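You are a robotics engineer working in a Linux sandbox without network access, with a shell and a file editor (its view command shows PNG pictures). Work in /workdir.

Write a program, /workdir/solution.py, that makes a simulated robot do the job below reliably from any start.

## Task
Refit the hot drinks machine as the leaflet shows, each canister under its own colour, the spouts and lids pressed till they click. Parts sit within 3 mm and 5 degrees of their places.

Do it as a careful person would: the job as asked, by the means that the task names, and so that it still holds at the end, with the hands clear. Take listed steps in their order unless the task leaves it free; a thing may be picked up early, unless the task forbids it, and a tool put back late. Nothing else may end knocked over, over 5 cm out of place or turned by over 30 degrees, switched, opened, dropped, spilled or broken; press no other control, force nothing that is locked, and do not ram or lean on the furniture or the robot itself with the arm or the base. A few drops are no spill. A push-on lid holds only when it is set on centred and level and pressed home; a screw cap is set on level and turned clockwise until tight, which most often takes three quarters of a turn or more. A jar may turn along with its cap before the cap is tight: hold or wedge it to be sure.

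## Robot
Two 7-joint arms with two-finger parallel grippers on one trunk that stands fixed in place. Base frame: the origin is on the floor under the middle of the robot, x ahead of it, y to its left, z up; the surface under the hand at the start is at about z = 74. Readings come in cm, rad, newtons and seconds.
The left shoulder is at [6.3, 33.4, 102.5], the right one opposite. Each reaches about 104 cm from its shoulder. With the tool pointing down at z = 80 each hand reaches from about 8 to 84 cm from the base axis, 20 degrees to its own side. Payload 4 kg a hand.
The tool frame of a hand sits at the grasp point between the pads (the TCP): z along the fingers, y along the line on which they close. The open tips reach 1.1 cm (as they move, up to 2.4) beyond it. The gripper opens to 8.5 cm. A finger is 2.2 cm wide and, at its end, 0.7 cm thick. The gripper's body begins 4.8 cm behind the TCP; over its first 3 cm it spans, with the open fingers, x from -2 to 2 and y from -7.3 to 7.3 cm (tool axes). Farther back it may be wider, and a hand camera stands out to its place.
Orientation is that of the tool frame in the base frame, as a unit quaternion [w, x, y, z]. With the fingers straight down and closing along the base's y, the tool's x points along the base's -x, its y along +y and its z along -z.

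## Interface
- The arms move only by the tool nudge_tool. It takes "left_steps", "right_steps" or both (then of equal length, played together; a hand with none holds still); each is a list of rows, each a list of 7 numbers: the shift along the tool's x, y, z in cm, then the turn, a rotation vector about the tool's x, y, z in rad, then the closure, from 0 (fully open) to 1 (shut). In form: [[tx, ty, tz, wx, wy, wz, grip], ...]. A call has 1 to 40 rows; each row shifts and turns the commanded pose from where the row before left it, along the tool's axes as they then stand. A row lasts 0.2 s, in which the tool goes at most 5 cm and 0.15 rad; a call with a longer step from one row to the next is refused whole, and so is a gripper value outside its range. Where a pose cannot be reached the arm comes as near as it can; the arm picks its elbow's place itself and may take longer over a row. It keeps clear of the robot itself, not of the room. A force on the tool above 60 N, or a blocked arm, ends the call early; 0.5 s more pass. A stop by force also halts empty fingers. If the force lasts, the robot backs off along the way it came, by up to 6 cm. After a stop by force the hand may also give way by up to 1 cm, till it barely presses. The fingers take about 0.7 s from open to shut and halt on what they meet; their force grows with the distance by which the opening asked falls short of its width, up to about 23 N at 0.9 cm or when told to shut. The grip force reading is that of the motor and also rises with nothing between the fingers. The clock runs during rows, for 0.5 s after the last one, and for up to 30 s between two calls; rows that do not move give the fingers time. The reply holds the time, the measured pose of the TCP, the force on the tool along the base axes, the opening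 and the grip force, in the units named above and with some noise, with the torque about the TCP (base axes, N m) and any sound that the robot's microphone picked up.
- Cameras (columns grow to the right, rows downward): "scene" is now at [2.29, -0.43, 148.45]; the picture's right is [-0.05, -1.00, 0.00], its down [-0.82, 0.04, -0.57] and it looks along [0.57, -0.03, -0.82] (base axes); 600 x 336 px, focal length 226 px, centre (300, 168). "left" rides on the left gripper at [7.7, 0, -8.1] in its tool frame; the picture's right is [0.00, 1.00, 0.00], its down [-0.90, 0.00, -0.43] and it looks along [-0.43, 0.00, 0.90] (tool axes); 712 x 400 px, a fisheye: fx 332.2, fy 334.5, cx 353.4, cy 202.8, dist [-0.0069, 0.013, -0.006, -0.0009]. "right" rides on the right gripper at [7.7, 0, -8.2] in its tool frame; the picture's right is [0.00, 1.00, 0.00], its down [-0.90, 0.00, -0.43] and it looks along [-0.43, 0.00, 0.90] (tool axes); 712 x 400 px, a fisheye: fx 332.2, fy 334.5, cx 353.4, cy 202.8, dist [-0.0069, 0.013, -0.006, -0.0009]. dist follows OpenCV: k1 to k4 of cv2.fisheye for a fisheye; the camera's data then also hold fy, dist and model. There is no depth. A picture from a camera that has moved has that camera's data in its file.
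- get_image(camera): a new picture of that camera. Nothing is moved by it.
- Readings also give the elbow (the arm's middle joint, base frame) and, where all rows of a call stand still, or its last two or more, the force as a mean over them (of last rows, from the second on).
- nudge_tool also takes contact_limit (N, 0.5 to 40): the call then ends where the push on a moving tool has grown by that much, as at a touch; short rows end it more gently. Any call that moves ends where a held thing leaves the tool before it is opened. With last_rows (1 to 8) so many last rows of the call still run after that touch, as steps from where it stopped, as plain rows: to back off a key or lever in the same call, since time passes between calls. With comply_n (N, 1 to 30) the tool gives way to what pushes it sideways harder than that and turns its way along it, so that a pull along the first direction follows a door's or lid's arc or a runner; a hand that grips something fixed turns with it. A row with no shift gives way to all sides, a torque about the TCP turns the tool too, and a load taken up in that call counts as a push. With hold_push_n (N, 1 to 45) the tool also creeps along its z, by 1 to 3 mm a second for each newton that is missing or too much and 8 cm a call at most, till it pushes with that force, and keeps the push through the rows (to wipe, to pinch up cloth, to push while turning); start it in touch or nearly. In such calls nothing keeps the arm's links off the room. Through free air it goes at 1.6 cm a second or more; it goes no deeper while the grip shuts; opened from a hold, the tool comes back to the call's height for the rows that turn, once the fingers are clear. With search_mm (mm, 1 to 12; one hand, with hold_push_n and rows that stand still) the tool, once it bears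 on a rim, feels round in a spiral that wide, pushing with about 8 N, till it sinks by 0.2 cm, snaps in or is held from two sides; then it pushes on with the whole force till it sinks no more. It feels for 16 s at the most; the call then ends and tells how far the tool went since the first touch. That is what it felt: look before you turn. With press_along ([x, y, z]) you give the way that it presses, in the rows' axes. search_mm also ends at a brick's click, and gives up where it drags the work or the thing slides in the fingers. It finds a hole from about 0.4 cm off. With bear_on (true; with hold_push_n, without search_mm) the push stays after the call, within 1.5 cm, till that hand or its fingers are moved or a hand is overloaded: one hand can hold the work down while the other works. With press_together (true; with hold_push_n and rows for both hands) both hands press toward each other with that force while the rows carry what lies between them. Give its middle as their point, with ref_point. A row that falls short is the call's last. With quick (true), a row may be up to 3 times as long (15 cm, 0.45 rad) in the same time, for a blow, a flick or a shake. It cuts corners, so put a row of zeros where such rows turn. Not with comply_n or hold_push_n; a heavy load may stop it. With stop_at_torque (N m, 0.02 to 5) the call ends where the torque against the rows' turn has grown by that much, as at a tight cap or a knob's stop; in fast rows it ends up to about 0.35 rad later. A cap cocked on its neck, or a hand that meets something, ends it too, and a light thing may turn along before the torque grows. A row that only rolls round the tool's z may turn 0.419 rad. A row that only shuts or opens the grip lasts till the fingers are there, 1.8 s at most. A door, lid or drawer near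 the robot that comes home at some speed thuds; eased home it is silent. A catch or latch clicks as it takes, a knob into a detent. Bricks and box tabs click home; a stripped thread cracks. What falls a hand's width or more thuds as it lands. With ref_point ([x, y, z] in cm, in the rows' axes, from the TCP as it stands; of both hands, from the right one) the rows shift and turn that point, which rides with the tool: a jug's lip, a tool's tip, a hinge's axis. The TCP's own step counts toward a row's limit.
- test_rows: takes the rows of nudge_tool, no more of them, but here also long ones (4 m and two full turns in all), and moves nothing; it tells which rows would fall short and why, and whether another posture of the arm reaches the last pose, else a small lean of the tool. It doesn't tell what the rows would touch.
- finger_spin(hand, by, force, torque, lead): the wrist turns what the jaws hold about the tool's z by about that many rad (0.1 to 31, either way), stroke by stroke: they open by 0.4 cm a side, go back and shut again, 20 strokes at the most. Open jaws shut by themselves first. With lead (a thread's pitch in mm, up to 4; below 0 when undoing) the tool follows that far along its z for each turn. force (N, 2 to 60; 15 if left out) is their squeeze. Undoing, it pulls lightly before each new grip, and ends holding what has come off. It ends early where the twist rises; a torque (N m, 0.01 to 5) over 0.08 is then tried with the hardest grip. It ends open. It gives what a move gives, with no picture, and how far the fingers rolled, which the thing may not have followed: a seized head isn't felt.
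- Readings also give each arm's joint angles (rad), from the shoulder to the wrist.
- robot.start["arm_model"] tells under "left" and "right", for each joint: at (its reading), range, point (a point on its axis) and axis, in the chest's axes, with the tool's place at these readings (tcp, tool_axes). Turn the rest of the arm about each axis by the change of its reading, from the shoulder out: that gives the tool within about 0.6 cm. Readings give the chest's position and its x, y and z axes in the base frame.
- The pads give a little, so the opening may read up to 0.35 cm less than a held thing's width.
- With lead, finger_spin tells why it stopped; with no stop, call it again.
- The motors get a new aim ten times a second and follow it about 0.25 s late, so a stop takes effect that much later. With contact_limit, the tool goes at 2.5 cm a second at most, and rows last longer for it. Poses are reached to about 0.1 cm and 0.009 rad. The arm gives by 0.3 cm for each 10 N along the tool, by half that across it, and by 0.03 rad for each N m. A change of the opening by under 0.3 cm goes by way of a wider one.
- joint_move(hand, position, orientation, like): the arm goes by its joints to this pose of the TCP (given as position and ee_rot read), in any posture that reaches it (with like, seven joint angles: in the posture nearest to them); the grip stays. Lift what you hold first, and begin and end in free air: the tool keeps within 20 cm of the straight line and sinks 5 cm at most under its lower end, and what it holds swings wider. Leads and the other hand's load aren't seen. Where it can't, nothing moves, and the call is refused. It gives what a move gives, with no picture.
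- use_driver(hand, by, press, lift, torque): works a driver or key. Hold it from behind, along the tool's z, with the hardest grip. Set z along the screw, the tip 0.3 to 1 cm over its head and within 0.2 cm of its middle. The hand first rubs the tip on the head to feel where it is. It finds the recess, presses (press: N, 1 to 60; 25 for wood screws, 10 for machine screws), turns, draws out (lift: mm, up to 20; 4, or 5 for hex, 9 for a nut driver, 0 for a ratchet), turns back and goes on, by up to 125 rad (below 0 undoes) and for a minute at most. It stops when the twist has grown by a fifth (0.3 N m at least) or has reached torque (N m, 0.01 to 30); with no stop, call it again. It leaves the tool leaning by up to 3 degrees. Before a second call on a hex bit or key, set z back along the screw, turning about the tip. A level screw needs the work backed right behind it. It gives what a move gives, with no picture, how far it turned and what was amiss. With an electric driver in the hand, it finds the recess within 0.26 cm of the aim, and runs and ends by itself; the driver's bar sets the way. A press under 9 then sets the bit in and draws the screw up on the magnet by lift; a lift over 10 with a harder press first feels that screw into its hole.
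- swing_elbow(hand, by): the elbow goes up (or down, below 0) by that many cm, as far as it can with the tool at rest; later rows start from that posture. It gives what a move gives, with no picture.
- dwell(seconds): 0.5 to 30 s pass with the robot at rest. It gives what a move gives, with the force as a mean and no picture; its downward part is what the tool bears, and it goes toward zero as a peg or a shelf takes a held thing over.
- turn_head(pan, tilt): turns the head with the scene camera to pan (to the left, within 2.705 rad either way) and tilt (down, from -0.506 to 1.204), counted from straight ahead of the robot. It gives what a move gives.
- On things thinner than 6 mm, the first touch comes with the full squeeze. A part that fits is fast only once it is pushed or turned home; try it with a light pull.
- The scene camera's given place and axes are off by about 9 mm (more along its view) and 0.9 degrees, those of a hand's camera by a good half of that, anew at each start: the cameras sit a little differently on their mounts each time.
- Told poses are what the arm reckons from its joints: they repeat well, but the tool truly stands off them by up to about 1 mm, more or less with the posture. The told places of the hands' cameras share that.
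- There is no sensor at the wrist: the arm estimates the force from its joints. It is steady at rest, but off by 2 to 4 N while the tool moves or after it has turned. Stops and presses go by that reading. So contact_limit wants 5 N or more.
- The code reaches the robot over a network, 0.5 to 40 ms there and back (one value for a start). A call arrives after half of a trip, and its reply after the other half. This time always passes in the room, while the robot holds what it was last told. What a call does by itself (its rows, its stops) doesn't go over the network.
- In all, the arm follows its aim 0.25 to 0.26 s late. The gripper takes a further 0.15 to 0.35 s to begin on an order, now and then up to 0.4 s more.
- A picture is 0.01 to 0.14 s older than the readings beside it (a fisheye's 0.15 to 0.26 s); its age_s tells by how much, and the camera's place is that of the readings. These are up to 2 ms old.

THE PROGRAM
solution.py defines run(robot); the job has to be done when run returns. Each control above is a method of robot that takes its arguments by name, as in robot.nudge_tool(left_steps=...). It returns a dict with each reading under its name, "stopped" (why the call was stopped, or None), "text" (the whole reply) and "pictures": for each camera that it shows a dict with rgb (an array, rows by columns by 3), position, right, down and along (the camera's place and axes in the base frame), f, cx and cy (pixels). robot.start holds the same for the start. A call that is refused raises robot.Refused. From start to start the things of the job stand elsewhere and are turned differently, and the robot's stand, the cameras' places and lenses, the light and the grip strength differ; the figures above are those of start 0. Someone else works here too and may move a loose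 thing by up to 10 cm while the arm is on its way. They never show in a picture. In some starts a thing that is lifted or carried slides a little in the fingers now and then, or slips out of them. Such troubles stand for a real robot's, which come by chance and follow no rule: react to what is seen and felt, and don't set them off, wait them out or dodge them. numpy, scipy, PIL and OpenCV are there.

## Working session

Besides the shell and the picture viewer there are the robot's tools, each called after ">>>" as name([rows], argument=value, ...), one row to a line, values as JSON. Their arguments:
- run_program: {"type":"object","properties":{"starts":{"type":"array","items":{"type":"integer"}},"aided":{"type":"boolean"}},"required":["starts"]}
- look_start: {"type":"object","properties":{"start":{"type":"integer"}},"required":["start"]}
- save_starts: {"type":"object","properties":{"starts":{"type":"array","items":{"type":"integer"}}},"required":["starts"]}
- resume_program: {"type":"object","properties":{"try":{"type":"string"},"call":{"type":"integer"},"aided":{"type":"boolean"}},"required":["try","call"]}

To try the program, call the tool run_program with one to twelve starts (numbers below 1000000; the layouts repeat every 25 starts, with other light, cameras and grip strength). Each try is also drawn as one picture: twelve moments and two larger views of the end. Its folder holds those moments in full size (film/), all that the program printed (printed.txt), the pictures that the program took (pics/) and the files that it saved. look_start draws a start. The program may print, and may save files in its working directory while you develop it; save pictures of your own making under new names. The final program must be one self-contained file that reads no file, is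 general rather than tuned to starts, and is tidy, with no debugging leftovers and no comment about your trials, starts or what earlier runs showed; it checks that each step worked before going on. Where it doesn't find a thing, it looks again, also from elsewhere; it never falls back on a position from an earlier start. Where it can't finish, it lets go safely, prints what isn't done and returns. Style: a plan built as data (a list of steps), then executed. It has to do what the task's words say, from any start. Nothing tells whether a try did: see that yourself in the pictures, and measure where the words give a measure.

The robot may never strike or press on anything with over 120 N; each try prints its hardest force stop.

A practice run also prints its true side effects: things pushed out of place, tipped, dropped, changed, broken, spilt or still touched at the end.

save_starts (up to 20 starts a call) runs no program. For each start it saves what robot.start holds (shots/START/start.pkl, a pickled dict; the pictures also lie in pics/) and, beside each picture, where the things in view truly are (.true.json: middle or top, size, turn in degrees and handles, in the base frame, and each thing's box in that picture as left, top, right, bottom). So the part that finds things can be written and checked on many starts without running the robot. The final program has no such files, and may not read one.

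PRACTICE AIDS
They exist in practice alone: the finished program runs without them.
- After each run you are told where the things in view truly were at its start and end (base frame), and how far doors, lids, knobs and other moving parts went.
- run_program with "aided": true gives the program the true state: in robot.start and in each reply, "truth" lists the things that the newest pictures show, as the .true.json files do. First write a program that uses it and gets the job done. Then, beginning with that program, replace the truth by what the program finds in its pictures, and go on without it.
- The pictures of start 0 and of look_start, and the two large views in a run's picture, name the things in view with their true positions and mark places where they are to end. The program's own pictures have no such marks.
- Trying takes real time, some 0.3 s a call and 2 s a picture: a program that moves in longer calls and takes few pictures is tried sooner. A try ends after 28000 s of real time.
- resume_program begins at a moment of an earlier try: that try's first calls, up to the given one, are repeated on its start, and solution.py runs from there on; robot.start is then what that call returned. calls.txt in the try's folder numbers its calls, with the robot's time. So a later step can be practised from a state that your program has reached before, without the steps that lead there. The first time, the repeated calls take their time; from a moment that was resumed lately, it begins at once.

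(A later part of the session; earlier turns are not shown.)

```bash
cd /workdir; cat src/c_vision.py src/d_arm.py
```

```text
# ---------------------------------------------------------------- pictures

# Weights of the relative steps in red, green and blue that mark the way into each paint.
PAINTS = {"black": (-0.2, -0.35, -0.15), "shade": (-0.9, -1.0, -0.3), "case": (0.6, 1.0, 0.4),
          "blue": (-0.8, 0.0, 0.8), "yellow": (0.4, 0.4, -0.8), "red": (1.0, -0.7, -0.3),
          "green": (-1.0, 1.5, -0.5), "teal": (-1.0, 0.5, 0.5), "steel": (0.6, 1.0, 0.4),
          "powder": (0.9, 0.0, -0.9)}
EITHER_WAY = ("case", "steel")


class View:
    """A picture of a hand's fisheye camera, with the pose and opening of that hand."""

    def __init__(self, picture, hand):
        self.hand, self.tool, self.opening, self.pose = hand, hand.pose, hand.opening, hand.pose @ hand.camera
        self.rgb = cv2.GaussianBlur(np.asarray(picture["rgb"], np.uint8), (0, 0), 0.6)
        self.focal = np.array([picture["f"], picture["fy"]], float)
        self.centre = np.array([picture["cx"], picture["cy"]], float) - 0.5
        self.distortion = np.r_[np.array(picture["dist"], float)[::-1], 1.0]

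    def pixels(self, local):
        """Where points given in the camera's axes show."""
        radius = np.hypot(local[..., 0], local[..., 1]) + 1e-9
        angle = np.minimum(np.arctan2(radius, local[..., 2]), 1.5)
        scale = angle * np.polyval(self.distortion, angle ** 2) / radius
        return self.centre + self.focal * local[..., :2] * scale[..., None]

    def project(self, points):
        return self.pixels(apply(inverse(self.pose), points))

    def rays(self):
        """The directions in which every fourth pixel of every fourth row looks."""
        rows, columns = np.mgrid[:self.rgb.shape[0]:4, :self.rgb.shape[1]:4]
        flat = (np.dstack([columns, rows]) - self.centre) / self.focal
        angle = np.linalg.norm(flat, axis=-1, keepdims=True)
        return np.dstack([unit(flat) * np.sin(angle), np.cos(angle)]) @ self.pose[:3, :3].T

    def shows(self, pixels, border=6):
        size = np.array(self.rgb.shape[1::-1])
        return (((pixels > border) & (pixels < size - 1 - border)).all(-1)
                & (np.linalg.norm((pixels - self.centre) / self.focal, axis=-1) < 0.98))

    def colours(self, pixels):
        flat = pixels.reshape(len(pixels), -1, 2).astype(np.float32)
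        values = cv2.remap(self.rgb, flat, None, cv2.INTER_LINEAR, borderMode=cv2.BORDER_REPLICATE)
        return values.reshape(pixels.shape[:-1] + (3,)).astype(np.float32)

    def fingers(self):
        return gripper(round(self.opening, 1)), self.tool


class Outline:
    """The points of a shape's edges that a view should show, in the shape's own frame."""

    def __init__(self, solids, pose, view, others=()):
        self.view = view
        eye = apply(inverse(pose), view.pose[:3, 3])
        found = []
        for number, solid in enumerate(solids):
            if solid.paint not in PAINTS:
                continue
            rays = unit(solid.points - eye)
            facing = np.einsum("nfk,nk->nf", solid.faces, rays) < 0
            keep = facing.sum(1) == 1
            if solid.paint == "case":
                keep = facing.any(1) & (solid.points[:, 2] > 0.05)
                for other in solids:
                    keep &= (other is solid) | (other.gap(solid.points) > 0.05)
            outward = unit(np.cross(solid.tangents, rays))
            outward *= np.where((outward * solid.faces.sum(1)).sum(1) < 0, -1, 1)[:, None]
            found.append((solid.points[keep], solid.tangents[keep], outward[keep],
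                          np.full(keep.sum(), solid.paint, "U8"), np.c_[np.full(keep.sum(), number), np.flatnonzero(keep)]))
        points, tangents, outward, paints, ids = map(np.concatenate, zip(*found))
        reach = np.linalg.norm(points - eye, axis=1)
        aside = outward * (1.6 * reach / view.focal[0])[:, None]
        rays = unit(np.r_[points - aside, points + aside] - eye) @ pose[:3, :3].T
        depth, met = first_hit([(solids, pose), view.fingers(), *others], view.pose[:3, 3], rays)
        (inner_depth, outer_depth), (inner, outer) = depth.reshape(2, -1), met.reshape(2, -1)
        keep = (inner == paints) & (outer_depth > reach - 0.6) & view.shows(view.project(apply(pose, points)))
        keep &= np.where(paints == "case", inner_depth > reach - 0.6, outer != paints)
        self.points, self.tangents, self.outward, self.ids = points[keep], tangents[keep], outward[keep], ids[keep]
        self.weights = np.array([PAINTS[paint] for paint in paints[keep]], np.float32).reshape(-1, 3)
        self.either_way = np.isin(paints[keep], EITHER_WAY)

    def steps(self, to_camera, reach):
        """Pixels, their outward normals, and the strength of an edge at each offset along those."""
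        pixels, ahead, beside = (self.view.pixels(apply(to_camera, self.points + 0.05 * step))
                                 for step in (0, self.tangents, self.outward))
        along = unit(ahead - pixels)
        normals = along[:, ::-1] * (1, -1)
        normals *= np.where((normals * (beside - pixels)).sum(1) < 0, -1, 1)[:, None]
        offsets = np.arange(-reach - 1, reach + 2)[:, None, None]
        spots = (pixels[:, None, None] + offsets * normals[:, None, None]
                 + np.array([-2, -0.7, 0.7, 2])[:, None] * along[:, None, None])
        profile = self.view.colours(spots).mean(2)
        level = (profile.max(1) + profile.min(1)) / 2 + 12
        strength = np.einsum("nlc,nc->nl", profile[:, :-2] - profile[:, 2:], self.weights / level)
        return pixels, normals, np.where(self.either_way[:, None], abs(strength), strength)

    def match(self, to_camera, width):
        """Pixels, normals, the offset to the most likely edge, and its strength."""
        reach = int(2.2 * width) + 2
        pixels, normals, strength = self.steps(to_camera, reach)
        before, middle, after = strength[:, :-2], strength[:, 1:-1], strength[:, 2:]
        offsets = np.arange(1 - reach, reach) + np.clip(
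            (after - before) / (2 * (2 * middle - before - after) + 1e-6), -0.5, 0.5)
        peaks = np.where((middle >= before) & (middle > after) & (middle > 0.05), middle, 0)
        best = np.arange(len(pixels)), (np.minimum(peaks, 0.5) * np.exp(-0.5 * (offsets / width) ** 2)).argmax(1)
        return pixels, normals, offsets[best], peaks[best]


def fit(outlines, to_camera, spreads, widths, values):
    """The parameters with which to_camera(view, parameters) lays the outlines on the pictures' edges."""
    spreads = np.asarray(spreads, float)
    nudges = np.diag(spreads * 1e-3)
    outlines = [outline for outline in outlines if len(outline.points)]
    for width in widths if outlines else ():
        slopes, offsets, weights = [], [], []
        for outline in outlines:
            view = outline.view
            pixels, normals, offset, strength = outline.match(to_camera(view, values), width)
            moved = np.array([view.pixels(apply(to_camera(view, values + nudge), outline.points)) for nudge in nudges])
            slopes.append(((moved - pixels) * normals).sum(2).T / nudges.diagonal())
            offsets.append(offset)
            weights.append(np.minimum(strength / 0.25, 1))
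        slopes, offsets, weights = map(np.concatenate, (slopes, offsets, weights))
        step = np.zeros(len(spreads))
        for scale in np.array([1.0, 0.6, 0.4, 0.3]) * width + 0.2:
            trust = weights / (1 + ((offsets - slopes @ step) / scale) ** 2) ** 1.5 / max(1.0, width / 2) ** 2 / 4
            information = (slopes.T * trust) @ slopes + np.diag(spreads ** -2.0)
            step = np.linalg.solve(information, (slopes.T * trust) @ offsets - values / spreads ** 2)
        values = values + step
    return values


def support(outlines, pose):
    """The share of the outlines' points that lie on an edge of their kind, and the number of points."""
    hits = [np.zeros(0)]
    for outline in outlines:
        if len(outline.points):
            to_camera = inverse(outline.view.pose) @ pose
            reach = np.linalg.norm(apply(to_camera, outline.points), axis=1)
            slack = np.maximum(1.3, 0.07 * outline.view.focal[0] / reach)
            _, _, offset, strength = outline.match(to_camera, slack.mean() + 0.2)
            hits.append(np.minimum(strength / 0.1, 1) * np.exp(-0.5 * (offset / slack) ** 4))
    hits = np.concatenate(hits)
    return hits.sum() / (len(hits) + 5), len(hits)


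def refine(solids, pose, views, spreads, widths, others=(), frame=None):
    """A shape's pose fitted to the views, with its support; spreads bound the shift and turn in the frame."""
    spreads = np.asarray(spreads, float)
    frame = shift(*pose[:3, 3]) if frame is None else frame
    free, start = np.flatnonzero(spreads), inverse(frame) @ pose

    def moved(values):
        change = np.zeros(6)
        change[free] = values
        return frame @ twist(change) @ start

    values = np.zeros(len(free))
    for stage in widths:
        outlines = [Outline(solids, pose, view, others) for view in views]
        values = fit(outlines, lambda view, values: inverse(view.pose) @ moved(values), spreads[free], stage, values)
        pose = moved(values)
    return (pose, *support(outlines, pose))


# ---------------------------------------------------------------- coarse search

CELL = 0.25


def ramp(values, low, high):
    return np.clip((values - low) / (high - low), 0, 1)


def cues(view, table):
    """For each paint, how much each pixel looks like it, judged against the table top's colour."""
    rgb = view.rgb.astype(np.float32) + 6
    sample = rgb[::4, ::4][table]
    sample = sample[sample.sum(1) >= np.median(sample.sum(1))]
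    red, green, blue = np.log(rgb / np.median(sample, 0)).transpose(2, 0, 1)
    light = (red + green + blue) / 3
    plain = ramp(abs(red - blue) + abs(2 * green - red - blue), 0.75, 0.45)
    return {"black": ramp(light, -0.4, -0.8) * plain,
            "steel": ramp(blue - red, 0.02, 0.1) * ramp(light, -0.8, -0.6) * plain,
            "shade": (ramp(blue - red, 0.0, 0.08) + ramp(light, -0.1, -0.35)) / 2 * ramp(light, -1.2, -0.9) * plain,
            "blue": ramp(blue - red, 0.4, 0.7) * ramp(blue - green, 0.15, 0.3),
            "yellow": ramp(green - blue, 0.3, 0.55),
            "red": ramp(red - green, 0.35, 0.6) * ramp(green - blue, 0.2, 0.05),
            "green": ramp(green - red, 0.15, 0.35) * ramp(green - blue, -0.05, 0.05),
            "teal": ramp(green - red, 0.2, 0.4) * ramp(abs(green - blue), 0.3, 0.2),
            "powder": ramp(red - blue, 0.12, 0.28) * ramp(red - green, 0.06, 0.14) * ramp(green - blue, 0.45, 0.3)}


def slopes(image, paint):
    """Across x and y of a chart, the way into the paint: unit vectors at clear edges."""
    level = image @ np.float32(PAINTS[paint])
    across = [cv2.Sobel(level, -1, *order, scale=1 / 4) for order in ((0, 1), (1, 0))]
    return across / np.sqrt(across[0] ** 2 + across[1] ** 2 + np.float32(0.01))


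def stencil(solids, pose, paints):
    """What a shape shows from above: for each paint and height, weights for its area and for its edges (x, y)."""
    corners = apply(pose, np.concatenate([solid.corners for solid in solids if solid.paint in paints]))
    half = int((np.hypot(*corners[:, :2].T).max() + 1.6) / CELL)
    grid = (np.mgrid[-half:half + 1, -half:half + 1].reshape(2, -1).T) * CELL
    depth, met = first_hit([(solids, pose)], np.array([0, 0, 5000.0]), unit(np.c_[grid, np.full(len(grid), -5000)]))
    height, met = (5000 - depth).reshape(2 * half + 1, -1), met.reshape(2 * half + 1, -1)
    layers = []
    for paint in paints:
        inside = met == paint
        if inside.any():
            away, nearest = ndimage.distance_transform_edt(~inside, CELL, return_indices=True)
            around = (away > 0.45) & (away < 1.4)
            top = height[inside].max()
            level = np.round(top - np.round(top - height[tuple(nearest)]), 1)
            edges = np.array(np.gradient(inside.astype(float))) * (paint not in EITHER_WAY)
            area = inside / inside.sum() - around / around.sum()
            weights = np.array([0.65 * area, *0.35 * edges / (np.hypot(*edges).sum() + 1e-9)])
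            layers += [(paint, z, np.float32(weights * (level == z) / len(paints))) for z in np.unique(level[inside])]
    return layers


class Chart:
    """A stretch of the table, with the paints that the views show at any height over it.

    The higher the bias, the less a view counts where it looks at a slant."""

    def __init__(self, views, xs, ys, table, bodies=(), bias=4):
        self.views, self.table, self.bias, self.layers = [], table, bias, {}
        self.grid = np.stack(np.meshgrid(np.arange(*xs, CELL), np.arange(*ys, CELL), indexing="ij"), -1)
        self.padded = [fft.next_fast_len(size + 48, True) for size in self.grid.shape[:2]]
        for view in views:
            rays = view.rays()
            depth = first_hit([view.fingers(), *bodies], view.pose[:3, 3], rays.reshape(-1, 3))[0]
            depth = ndimage.minimum_filter(depth.reshape(rays.shape[:2]), 3)
            bare = np.isinf(depth) & (rays[..., 2] < -0.6) & (rays @ view.pose[:3, 2] > 0.6)
            if bare.sum() > 200:
                self.views.append((view, cues(view, bare), np.float32(np.minimum(depth, 999))))

    def sight(self, height):
        """For each view, the pixels that show the cells at that height and the weight that it has there."""
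        points = np.dstack([self.grid, np.full(self.grid.shape[:2], self.table + height)])[::4, ::4]
        for view, _, depth in self.views:
            way = points - view.pose[:3, 3]
            reach = np.linalg.norm(way, axis=-1)
            pixels = view.project(points)
            coarse = np.dstack([pixels, reach, view.shows(pixels) * (-way[..., 2] / reach) ** self.bias * 40 / reach])
            fine = cv2.warpAffine(np.float32(coarse), np.eye(2, 3) * 4, self.grid.shape[1::-1])
            pixels = fine[..., :2].copy()
            yield pixels, fine[..., 3] * (cv2.remap(depth, pixels / 4, None, cv2.INTER_NEAREST) > fine[..., 2] - 1)

    def layer(self, paint, height):
        """Spectra of how much the cells at that height look like the paint, and like its edges across x and y."""
        if (paint, height) not in self.layers:
            sums, total = np.zeros((3, *self.grid.shape[:2]), np.float32), np.float32(1e-2)
            for (view, maps, _), (pixels, weight) in zip(self.views, self.sight(height)):
                sums[0] += weight * cv2.remap(maps[paint], pixels, None, cv2.INTER_LINEAR)
                sums[1:] += weight * slopes(np.log(cv2.remap(view.rgb, pixels, None, cv2.INTER_LINEAR) + np.float32(12)), paint)
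                total = total + weight
            self.layers[paint, height] = fft.rfft2(sums / total, self.padded)
        return self.layers[paint, height]

    def score(self, layers, yaw):
        """How well the stencil, turned by yaw, fits at each cell."""
        half, spectrum = len(layers[0][2][0]) // 2, 0
        turning = cv2.getRotationMatrix2D((half, half), yaw, 1)
        cos, sin = np.float32([np.cos(np.radians(yaw)), np.sin(np.radians(yaw))])
        for paint, height, weights in layers:
            area, x, y = (cv2.warpAffine(each, turning, each.shape)[::-1, ::-1] for each in weights)
            wanted = fft.rfft2([area, cos * x - sin * y, sin * x + cos * y], self.padded)
            spectrum = spectrum + (self.layer(paint, height) * wanted).sum(0)
        return fft.irfft2(spectrum, self.padded)[half:half + self.grid.shape[0], half:half + self.grid.shape[1]]

    def search(self, layers, yaws, count):
        """The poses on the table at which the stencil fits, the best first."""
        scores = [self.score(layers, yaw) for yaw in yaws]
        best, which = np.max(scores, 0), np.argmax(scores, 0)
        peaks = np.argwhere((best == ndimage.maximum_filter(best, 17)) & (best > 0.1))
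        peaks = sorted(map(tuple, peaks), key=lambda peak: -best[peak])[:count]
        return [shift(*self.grid[peak], self.table) @ turn("z", yaws[which[peak]]) for peak in peaks]
# ---------------------------------------------------------------- the arms' joints

class Arm:
    """Kinematics of one arm, for many postures at once."""

    def __init__(self, start, hand):
        model = start["arm_model"][hand]
        chest = placed(start["chest position"], start["chest axes"])
        self.zero = np.array(model["at"])
        self.low, self.high = np.array(model["range"]).T
        self.points = apply(chest, model["point"])
        self.axes = unit(np.array(model["axis"])) @ chest[:3, :3].T
        self.screws = np.zeros((7, 1, 4, 4))
        self.screws[:, 0, :3, :3] = np.cross(np.eye(3), self.axes[:, None])
        self.screws[:, 0, :3, 3] = np.cross(self.points, self.axes)
        self.tool = chest @ placed(model["tcp"], model["tool_axes"])
        self.side = 1 if hand == "left" else -1

    def forward(self, joints):
        """Tool poses, and a point on each joint's axis with that axis."""
        angles = (np.atleast_2d(joints) - self.zero).T[..., None, None]
        steps = np.eye(4) + np.sin(angles) * self.screws + (1 - np.cos(angles)) * (self.screws @ self.screws)
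        poses = np.stack(list(itertools.accumulate(steps, np.matmul)), 1)
        points, axes = np.moveaxis(poses[..., :3, :3] @ np.dstack([self.points, self.axes]), 3, 0)
        return poses[:, -1] @ self.tool, points + poses[..., :3, 3], axes

    def solve(self, poses, seeds, rounds, margin, ease=np.ones(7)):
        """The postures next to the seeds that give the poses, and which of them do."""
        poses = np.reshape(poses, (-1, 4, 4))
        low, high = self.low + margin, self.high - margin
        joints = np.clip(np.broadcast_to(seeds, (len(poses), 7)), low, high)
        for _ in range(rounds):
            tools, points, axes = self.forward(joints)
            error = np.c_[(poses[:, :3, 3] - tools[:, :3, 3]) / 30,
                          Rotation.from_matrix(poses[:, :3, :3] @ tools[:, :3, :3].transpose(0, 2, 1)).as_rotvec()]
            size = np.linalg.norm(error, axis=1)
            if size.max() < 1e-3:
                break
            slopes = np.concatenate([np.cross(axes, tools[:, None, :3, 3] - points) / 30, axes], 2) * ease[:, None]
            for _ in range(2):
                step = ease * (slopes @ np.linalg.solve(slopes.transpose(0, 2, 1) @ slopes + 2e-3 * np.eye(6),
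                                                        error[..., None]))[..., 0]
                slopes = slopes * ~(((joints >= high) & (step > 0)) | ((joints <= low) & (step < 0)))[..., None]
            joints = np.clip(joints + step / np.maximum(1, abs(step).max(1, keepdims=True) / 0.4), low, high)
        return joints, size < 3e-3

    def track(self, poses, joints):
        """The postures that the arm passes through along the poses; None if it can't follow them."""
        postures = []
        for pose in poses:
            (joints,), (reached,) = self.solve(pose, joints, 8, 0.02)
            if not reached or joints[3] < 0.25:
                return None
            postures.append(joints)
        return np.array(postures)

    def wrist(self, poses):
        """The way from the shoulder to the wrist."""
        return poses[..., :3, 3] - 31 * poses[..., :3, 2] - self.points[1]

    def within_reach(self, poses):
        return abs(np.linalg.norm(self.wrist(poses), axis=-1) - 48.7) < 24.2

    def bearing(self, poses):
        wrists = self.wrist(poses)
        return np.degrees(np.arctan2(wrists[..., 1], wrists[..., 0]))

    def roll(self, poses, joints=None):
        """How far the tool is wound from the middle of its range; given a posture, on that one's side."""
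        roll = wrap(heading_of(poses) - self.bearing(poses) + 180)
        if joints is not None:
            now = -self.side * np.degrees(joints[6] + joints[4] * np.cos(joints[5]))
            roll = now + wrap(roll - now)
        return roll

    def guess(self, poses, joints=None):
        """Postures with the elbow up for the poses, and which of them reach."""
        poses = np.reshape(poses, (-1, 4, 4))
        seeds = np.tile([0, 0.4, 0, 1.5, 0, 1.2, 0], (len(poses), 1))
        seeds[:, [0, 6]] = -self.side * np.radians(np.c_[self.bearing(poses), self.roll(poses, joints)])
        postures, reached = self.solve(poses, seeds, 30, 0.07, np.array([1, 1, 0.35, 1, 1, 1, 1]))
        return postures, reached & (postures[:, 3] > 0.3)

    def links(self, joints):
        """Balls along the arm from its foot to the wrist, for each posture."""
        points = self.forward(joints)[1]
        ends = [points[:, 1] - (0, 0, 28), points[:, 1], points[:, 3], points[:, 5]]
        spots = np.stack([a + (b - a) * share for a, b in zip(ends, ends[1:]) for share in np.arange(1, 8) / 7], 1)
        return np.dstack([spots, np.full(spots.shape[:2], 6.0)])


class Trouble(Exception):
    """Something didn't go as planned."""


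class Slid(Exception):
    """The held part has moved in the fingers."""


class Hand:
    """One arm with its gripper and camera: its last readings, and the calls that move it."""

    def __init__(self, robot, name):
        self.robot, self.name, self.arm = robot, name, Arm(robot.start, name)
        self.closure, self.mount, self.clicked = 0.0, np.zeros(6), False
        self.load, self.grasp, self.source = None, None, None  # the part held, how, and where it stood
        self.parking = shift(28, 66 * self.arm.side, 110)
        self.parked = self.arm.guess(self.parking @ pointing(self.arm.bearing(self.parking) - 90))[0][0]
        self.read(robot.start)
        picture = robot.start["pictures"][name]
        self.told = inverse(self.pose) @ placed(picture["position"], [picture[axis] for axis in ("right", "down", "along")])

    @property
    def camera(self):
        """The camera's pose in the tool frame: as told, and corrected for how it sits on its mount."""
        return self.told @ twist(self.mount)

    def read(self, reply):
        self.pose = shift(*reply[self.name + "_position"])
        self.pose[:3, :3] = Rotation.from_quat(np.roll(reply[self.name + "_ee_rot"], -1)).as_matrix()
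        self.joints = np.array(reply[self.name + "_joint angles"])
        self.opening = reply[self.name + "_grip_width"]
        self.force = np.array(reply[self.name + "_force"])
        self.clicked |= any(word in str(reply.get("heard")) for word in ("snap", "click"))
        return reply.get("stopped") or ("out of reach" if "out of reach" in reply.get("text", "") else None)

    def rows(self, poses):
        return [[*untwist(inverse(a) @ b).tolist(), self.closure] for a, b in zip([self.pose, *poses], poses)]

    def follow(self, poses, rest=2, **guards):
        """Goes through the poses and comes to rest; returns why it stopped early, if it did."""
        rows = self.rows(list(poses)) + [[0.0] * 6 + [self.closure]] * rest
        for first in range(0, len(rows), 40):
            stopped = self.read(self.robot.nudge_tool(**{self.name + "_steps": rows[first:first + 40]}, **guards))
            if stopped:
                return stopped
        return None

    def glide(self, goal, corners=(), stride=0.5, limit=7):
        """Goes slowly to a near pose, and stops at a touch; returns why it stopped, if it did."""
        return self.follow(sweep(self.pose, goal, corners, stride=stride), contact_limit=limit)

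    def feel(self, force, way, **search):
        """Presses that way (in the base's axes) with the force."""
        return self.follow([], 5, hold_push_n=force, press_along=(way @ self.pose[:3, :3]).tolist(), **search)

    def balls(self):
        """The hand and its load, in the tool frame."""
        balls = hand_balls(round(self.opening, 1))
        return np.r_[balls, carried(self.load.kind.balls, inverse(self.grasp.tool))[0]] if self.load else balls

    def carrying(self):
        return [(self.load.kind.solids, self.pose @ inverse(self.grasp.tool))] if self.load else []

    def can_follow(self, poses):
        sparse = list(poses)[::-1][::1 + len(poses) // 40][::-1]
        return "fall short" not in self.robot.test_rows(**{self.name + "_steps": self.rows(sparse)})["text"]

    def set_jaws(self, opening):
        closure = float(np.clip(1 - opening / WIDEST, 0, 1))
        if closure != self.closure:
            self.closure = closure
            self.follow([], 1)

    def take_posture(self, joints):
        pose = self.arm.forward(joints)[0][0]
        with contextlib.suppress(self.robot.Refused):
            self.read(self.robot.joint_move(hand=self.name, position=pose[:3, 3].tolist(), like=list(joints),
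                                            orientation=np.roll(Rotation.from_matrix(pose[:3, :3]).as_quat(), 1).tolist()))

    def view(self, reply=None):
        return View((reply or self.robot.get_image(camera=self.name))["pictures"][self.name], self)


def sweep(start, goal, corners=(), spin=None, stride=4.0):
    """Poses from start to goal by way of the corners, turning about the vertical by spin degrees."""
    spin = wrap(heading_of(goal) - heading_of(start)) if spin is None else spin
    rest = untwist(inverse(turn("z", spin) @ start) @ goal)[3:]
    points = np.array([start[:3, 3], *corners, goal[:3, 3]])
    lengths = np.linalg.norm(np.diff(points, axis=0), axis=1)
    shares = np.linalg.norm(np.diff(points[:, :2], axis=0), axis=1)
    shares[len(shares) // 2] += 1e-3
    shares /= shares.sum()
    angle = np.radians(abs(spin)) + np.linalg.norm(rest)
    counts = np.ceil(np.maximum(lengths / stride, shares * angle / min(0.13, stride / 20))).astype(int)
    marks = np.concatenate([leg + np.arange(1, count + 1) / count for leg, count in enumerate(np.maximum(counts, 1))])
    done = np.interp(marks, range(len(points)), np.r_[0, shares.cumsum()])[:, None]
    poses = np.tile(np.eye(4), (len(marks), 1, 1))
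    poses[:, :3, :3] = (Rotation.from_rotvec(done * (0, 0, np.radians(spin))).as_matrix() @ start[:3, :3]
                        @ Rotation.from_rotvec(done * rest).as_matrix())
    poses[:, :3, 3] = np.array([np.interp(marks, range(len(points)), column) for column in points.T]).T
    return poses
```

```bash
cd /workdir; cat src/e_world.py src/f_planner.py
```

```text
# ---------------------------------------------------------------- what stands where

@dataclass(eq=False)
class Part:
    kind: Kind
    pose: np.ndarray = None  # None while it is held or not found
    step: object = None  # the step that it has completed
    pushes: int = 0  # since it was last set down
    trace: np.ndarray = None  # the place near which it has to be looked for again


class World:
    """The machine and the parts as last seen."""

    def __init__(self, hands, kinds):
        self.hands, self.machine, self.sightings = hands, None, []
        self.parts = [Part(kind) for kind in kinds]
        self.room = room_shape()
        self.worktop = None  # the stretch of the table that is known to bear things

    def other(self, hand):
        return self.hands[1 - self.hands.index(hand)]

    @property
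    def loose(self):
        return [part for part in self.parts if part.pose is not None and part.step is None]

    @property
    def table(self):
        return self.machine[2, 3]

    def bodies(self, *without):
        """The machine and the parts that are neither held nor lost, as (solids, pose)."""
        return [(MACHINE, self.machine)] + [(part.kind.solids, part.pose) for part in self.parts
                                            if part.pose is not None and part not in without]

    def find_machine(self, view):
        chart = Chart([view], (25, 90), (-80, 80), TABLE)
        for guess in chart.search(stencil(MACHINE, np.eye(4), ("black",)), np.arange(-42, 43, 6), 4):
            pose, share, count = refine(MACHINE, guess, [view], (1, 1, 1, 0.015, 0.015, 0.05),
                                        ((10, 7, 5), (4, 3, 2, 1.5)))
            if share > 0.65 and count > 80:
                self.machine = shift(*pose[:3, 3]) @ turn("z", yaw_of(pose))
                return True
        return False

    def calibrate(self, view):
        """Adds a sighting of the machine, and finds its pose and the cameras' mounts from all so far."""
        pose, share, count = refine(MACHINE, self.machine, [view], (1, 1, 1, 0.012, 0.012, 0.02),
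                                    ((14, 10, 7), (5, 4, 3), (2, 1.5, 1.5)))
        note("calibrate", view.hand.name, round(share, 2), count, np.round(untwist(inverse(self.machine) @ pose), 3))  # dev
        if share < 0.65 or count < 60:
            return
        centre = shift(2, 0, 12)
        self.sightings.append((view, inverse(view.pose) @ pose @ centre))

        def unpack(values):
            return shift(*values[:3]) @ turn("z", values[3]), dict(zip(self.hands, values[4:].reshape(2, 6)))

        def misfit(values):
            machine, mounts = unpack(values)
            errors = [untwist(inverse(machine @ centre) @ seen.tool @ seen.hand.told @ twist(mounts[seen.hand]) @ local)
                      / np.repeat([0.06, 0.003], 3) / max(1, np.linalg.norm(local[:3, 3]) / 30)
                      for seen, local in self.sightings]
            return np.r_[np.concatenate(errors), values[4:] / np.tile([0.5, 0.5, 0.9, 0.01, 0.01, 0.01], 2),
                         (values[2] - TABLE) / 0.3]

        first = np.r_[self.machine[:3, 3], yaw_of(self.machine), np.concatenate([hand.mount for hand in self.hands])]
        self.machine, mounts = unpack(optimize.least_squares(misfit, first, loss="soft_l1", f_scale=2, x_scale="jac").x)
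        for hand in self.hands:
            hand.mount = mounts[hand]

    def mark_out(self):
        """Learns from where the parts stand how far the table and the free space reach."""
        corners = [part.pose[:2, 3] for part in self.loose] + list(apply(self.machine, MACHINE[0].corners)[:, :2])
        self.worktop = ConvexHull(corners).equations
        points = [apply(inverse(self.machine) @ part.pose, part.kind.balls[:, :3]) for part in self.loose]
        self.room = room_shape(max([22.5] + [x + 0.3 - z / 2 for part in points for x, y, z in part if -40 < y < -11]))

    def has_room(self, kind, pose, *without):
        """Whether a part could be there: over the table, before the leaflet, and not in another thing."""
        nests = [part for part in self.parts if {part.kind, kind} == {SPOUT, HOLDER}]
        others = [part for part in self.parts if part.pose is not None and part not in (*without, *nests)]
        middle = apply(inverse(self.machine) @ pose, [kind.hull.middle])
        return (middle[0, 0] > EDGE and self.room[-1].gap(middle)[0] > -2
                and clearance(carried(kind.balls, pose), self.bodies(*without, *nests))[0] > -0.5
                and not any(part.kind.encloses(inverse(part.pose) @ pose, kind)
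                            or kind.encloses(inverse(pose) @ part.pose, part.kind) for part in others))

    def settle(self, kind, pose, views, *without):
        """The pose, near the given one, of a part that rests on something level; with its support."""
        if kind is SPOUT and pose[2, 2] > 0.999 and pose[2, 3] < self.table + 0.7:
            nested = any(part.kind is HOLDER and part.pose is not None and HOLDER.encloses(inverse(part.pose) @ pose, SPOUT)
                         for part in self.parts)
            pose = shift(*pose[:2, 3], self.table + 0.5 * nested)
        spreads = (0.6, 0.6, 0, 0, 0, 0.12 * (len(kind.yaws(pose)) > 1))
        guesses = [pose, pose @ turn("z", 180)] if kind in (TEA, COFFEE) and pose[2, 2] > 0.9 else [pose]
        fits = [refine(kind.solids, guess, views, spreads, ((8, 6), (4, 3, 2, 1.5)), self.bodies(*without))
                for guess in guesses]
        return max(fits, key=lambda found: (found[1] - 0.5) * found[2] + 3 * (found is fits[0]))

    def perch(self, kind, pose, views):
        """The pose, near the given one, of a part that leans on something; with its support."""
        return refine(kind.solids, pose, views, (1, 1, 1, 0.25, 0.25, 0.25), ((16, 12, 9), (7, 5, 4), (3, 2, 1.5)),
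                      self.bodies(), shift(*apply(pose, kind.hull.middle)))

    def candidates(self, kind, chart, views, tries, wanted):
        """Fits (merit, pose) at the likeliest places of the chart, until as many as wanted are beyond doubt."""
        raised = chart.table > self.table
        for rest in kind.rests if kind is SPOUT or self.worktop is not None else [UPRIGHT]:
            paints = kind.paints if rest is UPRIGHT else (kind.solids[0].paint,)
            peaks = chart.search(stencil(kind.solids, rest, paints), kind.yaws(rest), 40)
            places = (place for place in peaks if raised or self.has_room(kind, place @ rest))
            turns = range(0, 360, 30) if kind is FUNNEL and rest is kind.rests[1] else (0,)
            certain = set()
            for place in itertools.islice(places, tries):
                pose, share, count = max(((self.perch if raised else self.settle)(kind, place @ turn("z", yaw) @ rest, views)
                                          for yaw in turns), key=lambda found: found[1])
                if share > 0.62 + 4 / max(count, 1):
                    yield share - 12 / count + 0.05 * (rest is UPRIGHT and kind is not SPOUT), pose
                if share > 0.8:
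                    certain.add(tuple(pose[:2, 3].round()))
                if len(certain) == wanted:
                    break

    def find_parts(self, parts, views, middle, reach, heights=()):
        """Looks for the parts within reach (x, y) of the middle: on the table, then at the heights over it."""
        for bias, tries, height in ((4, 4, 0), (1, 16, 0), (4, 12, 0), *((2, 4, height) for height in heights)):
            missing = [part for part in parts if part.pose is None]
            if not missing:
                return
            chart = Chart(views, *np.c_[middle[:2] - reach, middle[:2] + reach], self.table + height, self.bodies(), bias)
            kinds = collections.Counter(part.kind for part in missing)
            found = [(*fit, kind) for kind in kinds for fit in self.candidates(kind, chart, views, tries, kinds[kind])]
            for merit, pose, kind in sorted(found, key=lambda fit: -fit[0]):
                part = next((part for part in missing if part.kind is kind and part.pose is None), None)
                if part and self.has_room(kind, pose):
                    part.pose = pose
                    note("found", kind.name, np.round(pose[:3, 3], 2), round(yaw_of(pose)), round(pose[2, 2], 1), round(merit, 2), tries, height)  # dev
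# ---------------------------------------------------------------- ways through the room

class Pilot:
    """Finds viewpoints and free ways for the hands."""

    def __init__(self, world):
        self.world = world

    def obstacles(self, *without):
        unseen = [(UNSEEN, self.world.machine)] if self.world.worktop is None else []
        return [(self.world.room, self.world.machine), *self.world.bodies(*without), *unseen]

    def arm_is_clear(self, hand, postures, poses, obstacles, now=False):
        """Whether the links stay off the room, and the arm off its own foot and the other arm (now, or parked)."""
        other = self.world.other(hand)
        rest = other.joints if now else other.parked
        links = hand.arm.links(postures)
        ours = np.concatenate([links[:, 7:], carried(HAND_BULK, poses)], 1)
        theirs = np.r_[other.arm.links(rest)[0], carried(HAND_BULK, other.arm.forward(rest)[0])[0]]
        for moving, still in ((ours[:, 13:], links[0, :7]), (ours, theirs)):
            gaps = np.linalg.norm(moving[:, :, None, :3] - still[:, :3], axis=-1) - moving[..., 3:] - still[:, 3]
            if gaps.min() < (1 if now else 2):
                return False
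        return clearance(links[:, 7:], obstacles).min() > 0.5

    def detours(self, start, goal):
        """Corners of ways between two places that rise, cross (in front of the machine if need be) and sink."""
        machine, table = self.world.machine, self.world.table
        a, b = start[:3, 3], goal[:3, 3]
        top = max(a[2], b[2])
        ways = [(0 if min(a[2], b[2]) > table + 16 or np.linalg.norm(a - b) < 9 else 45, [])]
        for level in {max(top, table + height) for height in (18, 25, 33, 41, 49, 56)}:
            ends = apply(inverse(machine), [a, b])
            middles = [[ends.mean(0)], [(ends[:, 0].max(), max(ends[:, 1], key=abs), 0)]]
            middles += [[(min(x, ends[k, 0]), ends[k, 1], 0) for k in which]
                        for x in (-3, -15) for which in ((0,), (1,), (0, 1))]
            for middle, rise, sink in itertools.product(middles, (1, 0.3, 0), (1, 0.3, 0)):
                corners = [(*a[:2], a[2] + rise * (level - a[2])),
                           *[(*point[:2], level) for point in apply(machine, middle)],
                           (*b[:2], b[2] + sink * (level - b[2]))]
                low = [(1 - share) * max(0, table + 18 - end[2]) for share, end in ((rise, a), (sink, b))]
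                brink = max(0, EDGE + 12 - min(point[0] for point in middle))
                ways.append((1.5 * sum(low) + 3 * brink, corners))
        found = {}
        for penalty, corners in ways:
            points = np.array([a, *corners, b])
            legs = np.linalg.norm(np.diff(points, axis=0), axis=1)
            corners = points[1:-1][(legs[:-1] > 0.5) & (np.linalg.norm(points[1:-1] - b, axis=1) > 0.5)]
            found.setdefault(corners.round().tobytes(), (penalty + legs.sum(), corners))
        return [corners for _, corners in sorted(found.values(), key=lambda way: way[0])]

    def routes(self, hand, start, joints, goal, balls, obstacles, now=False):
        """Free ways from start to goal, each with the posture in which it ends."""
        roll = hand.arm.roll(start, joints) - wrap(hand.arm.bearing(goal) - hand.arm.bearing(start))
        spins = wrap(heading_of(goal) - heading_of(start)) + np.array([-360, 0, 360])
        spins = sorted(spins[abs(roll + spins) < 215], key=lambda spin: abs(spin) + 15 * max(0, abs(roll + spin) - 175))
        ends = clearance(carried(balls, [start, goal]), obstacles)
        ways = self.detours(start, goal)
        for wanted, at_ends in ((2.5, 2.5), (1.0, 1.0), (0.8, 0.15))[:3 if now else 2]:
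            failures = dict.fromkeys(spins, 0)
            for corners, spin in itertools.product(ways, spins):
                if failures[spin] > 5:
                    continue
                poses = sweep(start, goal, corners, spin)
                if not hand.arm.within_reach(poses).all():
                    continue
                away = np.linalg.norm(poses[:, None, :3, 3] - [start[:3, 3], goal[:3, 3]], axis=-1)
                needed = np.minimum(wanted, (np.minimum(ends, at_ends) + 0.2 * np.maximum(0, away - 5)).min(1)) - 0.15
                if all((clearance(carried(balls[::every], poses), obstacles, wanted) >= needed).all() for every in (12, 1)):
                    postures = hand.arm.track(poses, joints)
                    if postures is not None and self.arm_is_clear(hand, postures, poses, obstacles, now):
                        yield poses, postures[-1]
                    failures[spin] += 1

    def better_posture(self, hand, balls, obstacles):
        """The posture with the elbow up, if the arm has wandered far from it and has room to go back."""
        (best,), (reached,) = hand.arm.guess(hand.pose, hand.joints)
        if reached and abs(hand.joints[2]) > abs(best[2]) + 0.5:
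            postures = np.linspace(hand.joints, best, 12)
            poses = hand.arm.forward(postures)[0]
            gaps = clearance(carried(balls, poses), obstacles)
            if gaps.min() > 2 and self.arm_is_clear(hand, postures, poses, obstacles, now=True):
                return best
        return None

    def reachable(self, hand, poses, obstacles):
        """Which of the poses the arm can take, clear of everything."""
        poses = np.array(poses)
        postures, good = hand.arm.guess(poses)
        for k in np.flatnonzero(good):
            good[k] = self.arm_is_clear(hand, postures[k:k + 1], poses[k:k + 1], obstacles[:2])
        return good

    def viewpoints(self, hand, eye, target, heading):
        """Poses that show the target, those closest to the wished-for eye and heading first."""
        inward = unit(np.r_[hand.arm.points[1, :2] - eye[:2], 0])
        wishes = []
        for pull, rise, swing, lean in itertools.product((0, 8, 16, 26, 38), (0, 10), (0, -25, 25), (-20, 0, 20, 40)):
            pose = shift(*eye + pull * inward + (0, 0, rise)) @ pointing(heading + swing, lean) @ shift(*-CAMERA)
            x, y, z = apply(inverse(pose), target) - CAMERA
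            off_centre = np.hypot((np.degrees(np.arctan2(-x, z)) - 20) / 14, np.degrees(np.arctan2(y, z)) / 24)
            if off_centre < 2:
                wishes.append((pull / 10 + rise / 8 + abs(swing) / 25 + abs(lean) / 60 + off_centre ** 2, pose))
        poses = np.array([pose for _, pose in sorted(wishes, key=lambda wish: wish[0])]).reshape(-1, 4, 4)
        obstacles = self.obstacles()
        for batch in np.array_split(poses, len(poses) // 12 + 1) if len(poses) else ():
            free = clearance(carried(hand_balls(WIDEST), batch), obstacles) > 2.5
            yield from batch[free & self.reachable(hand, batch, obstacles)]
```

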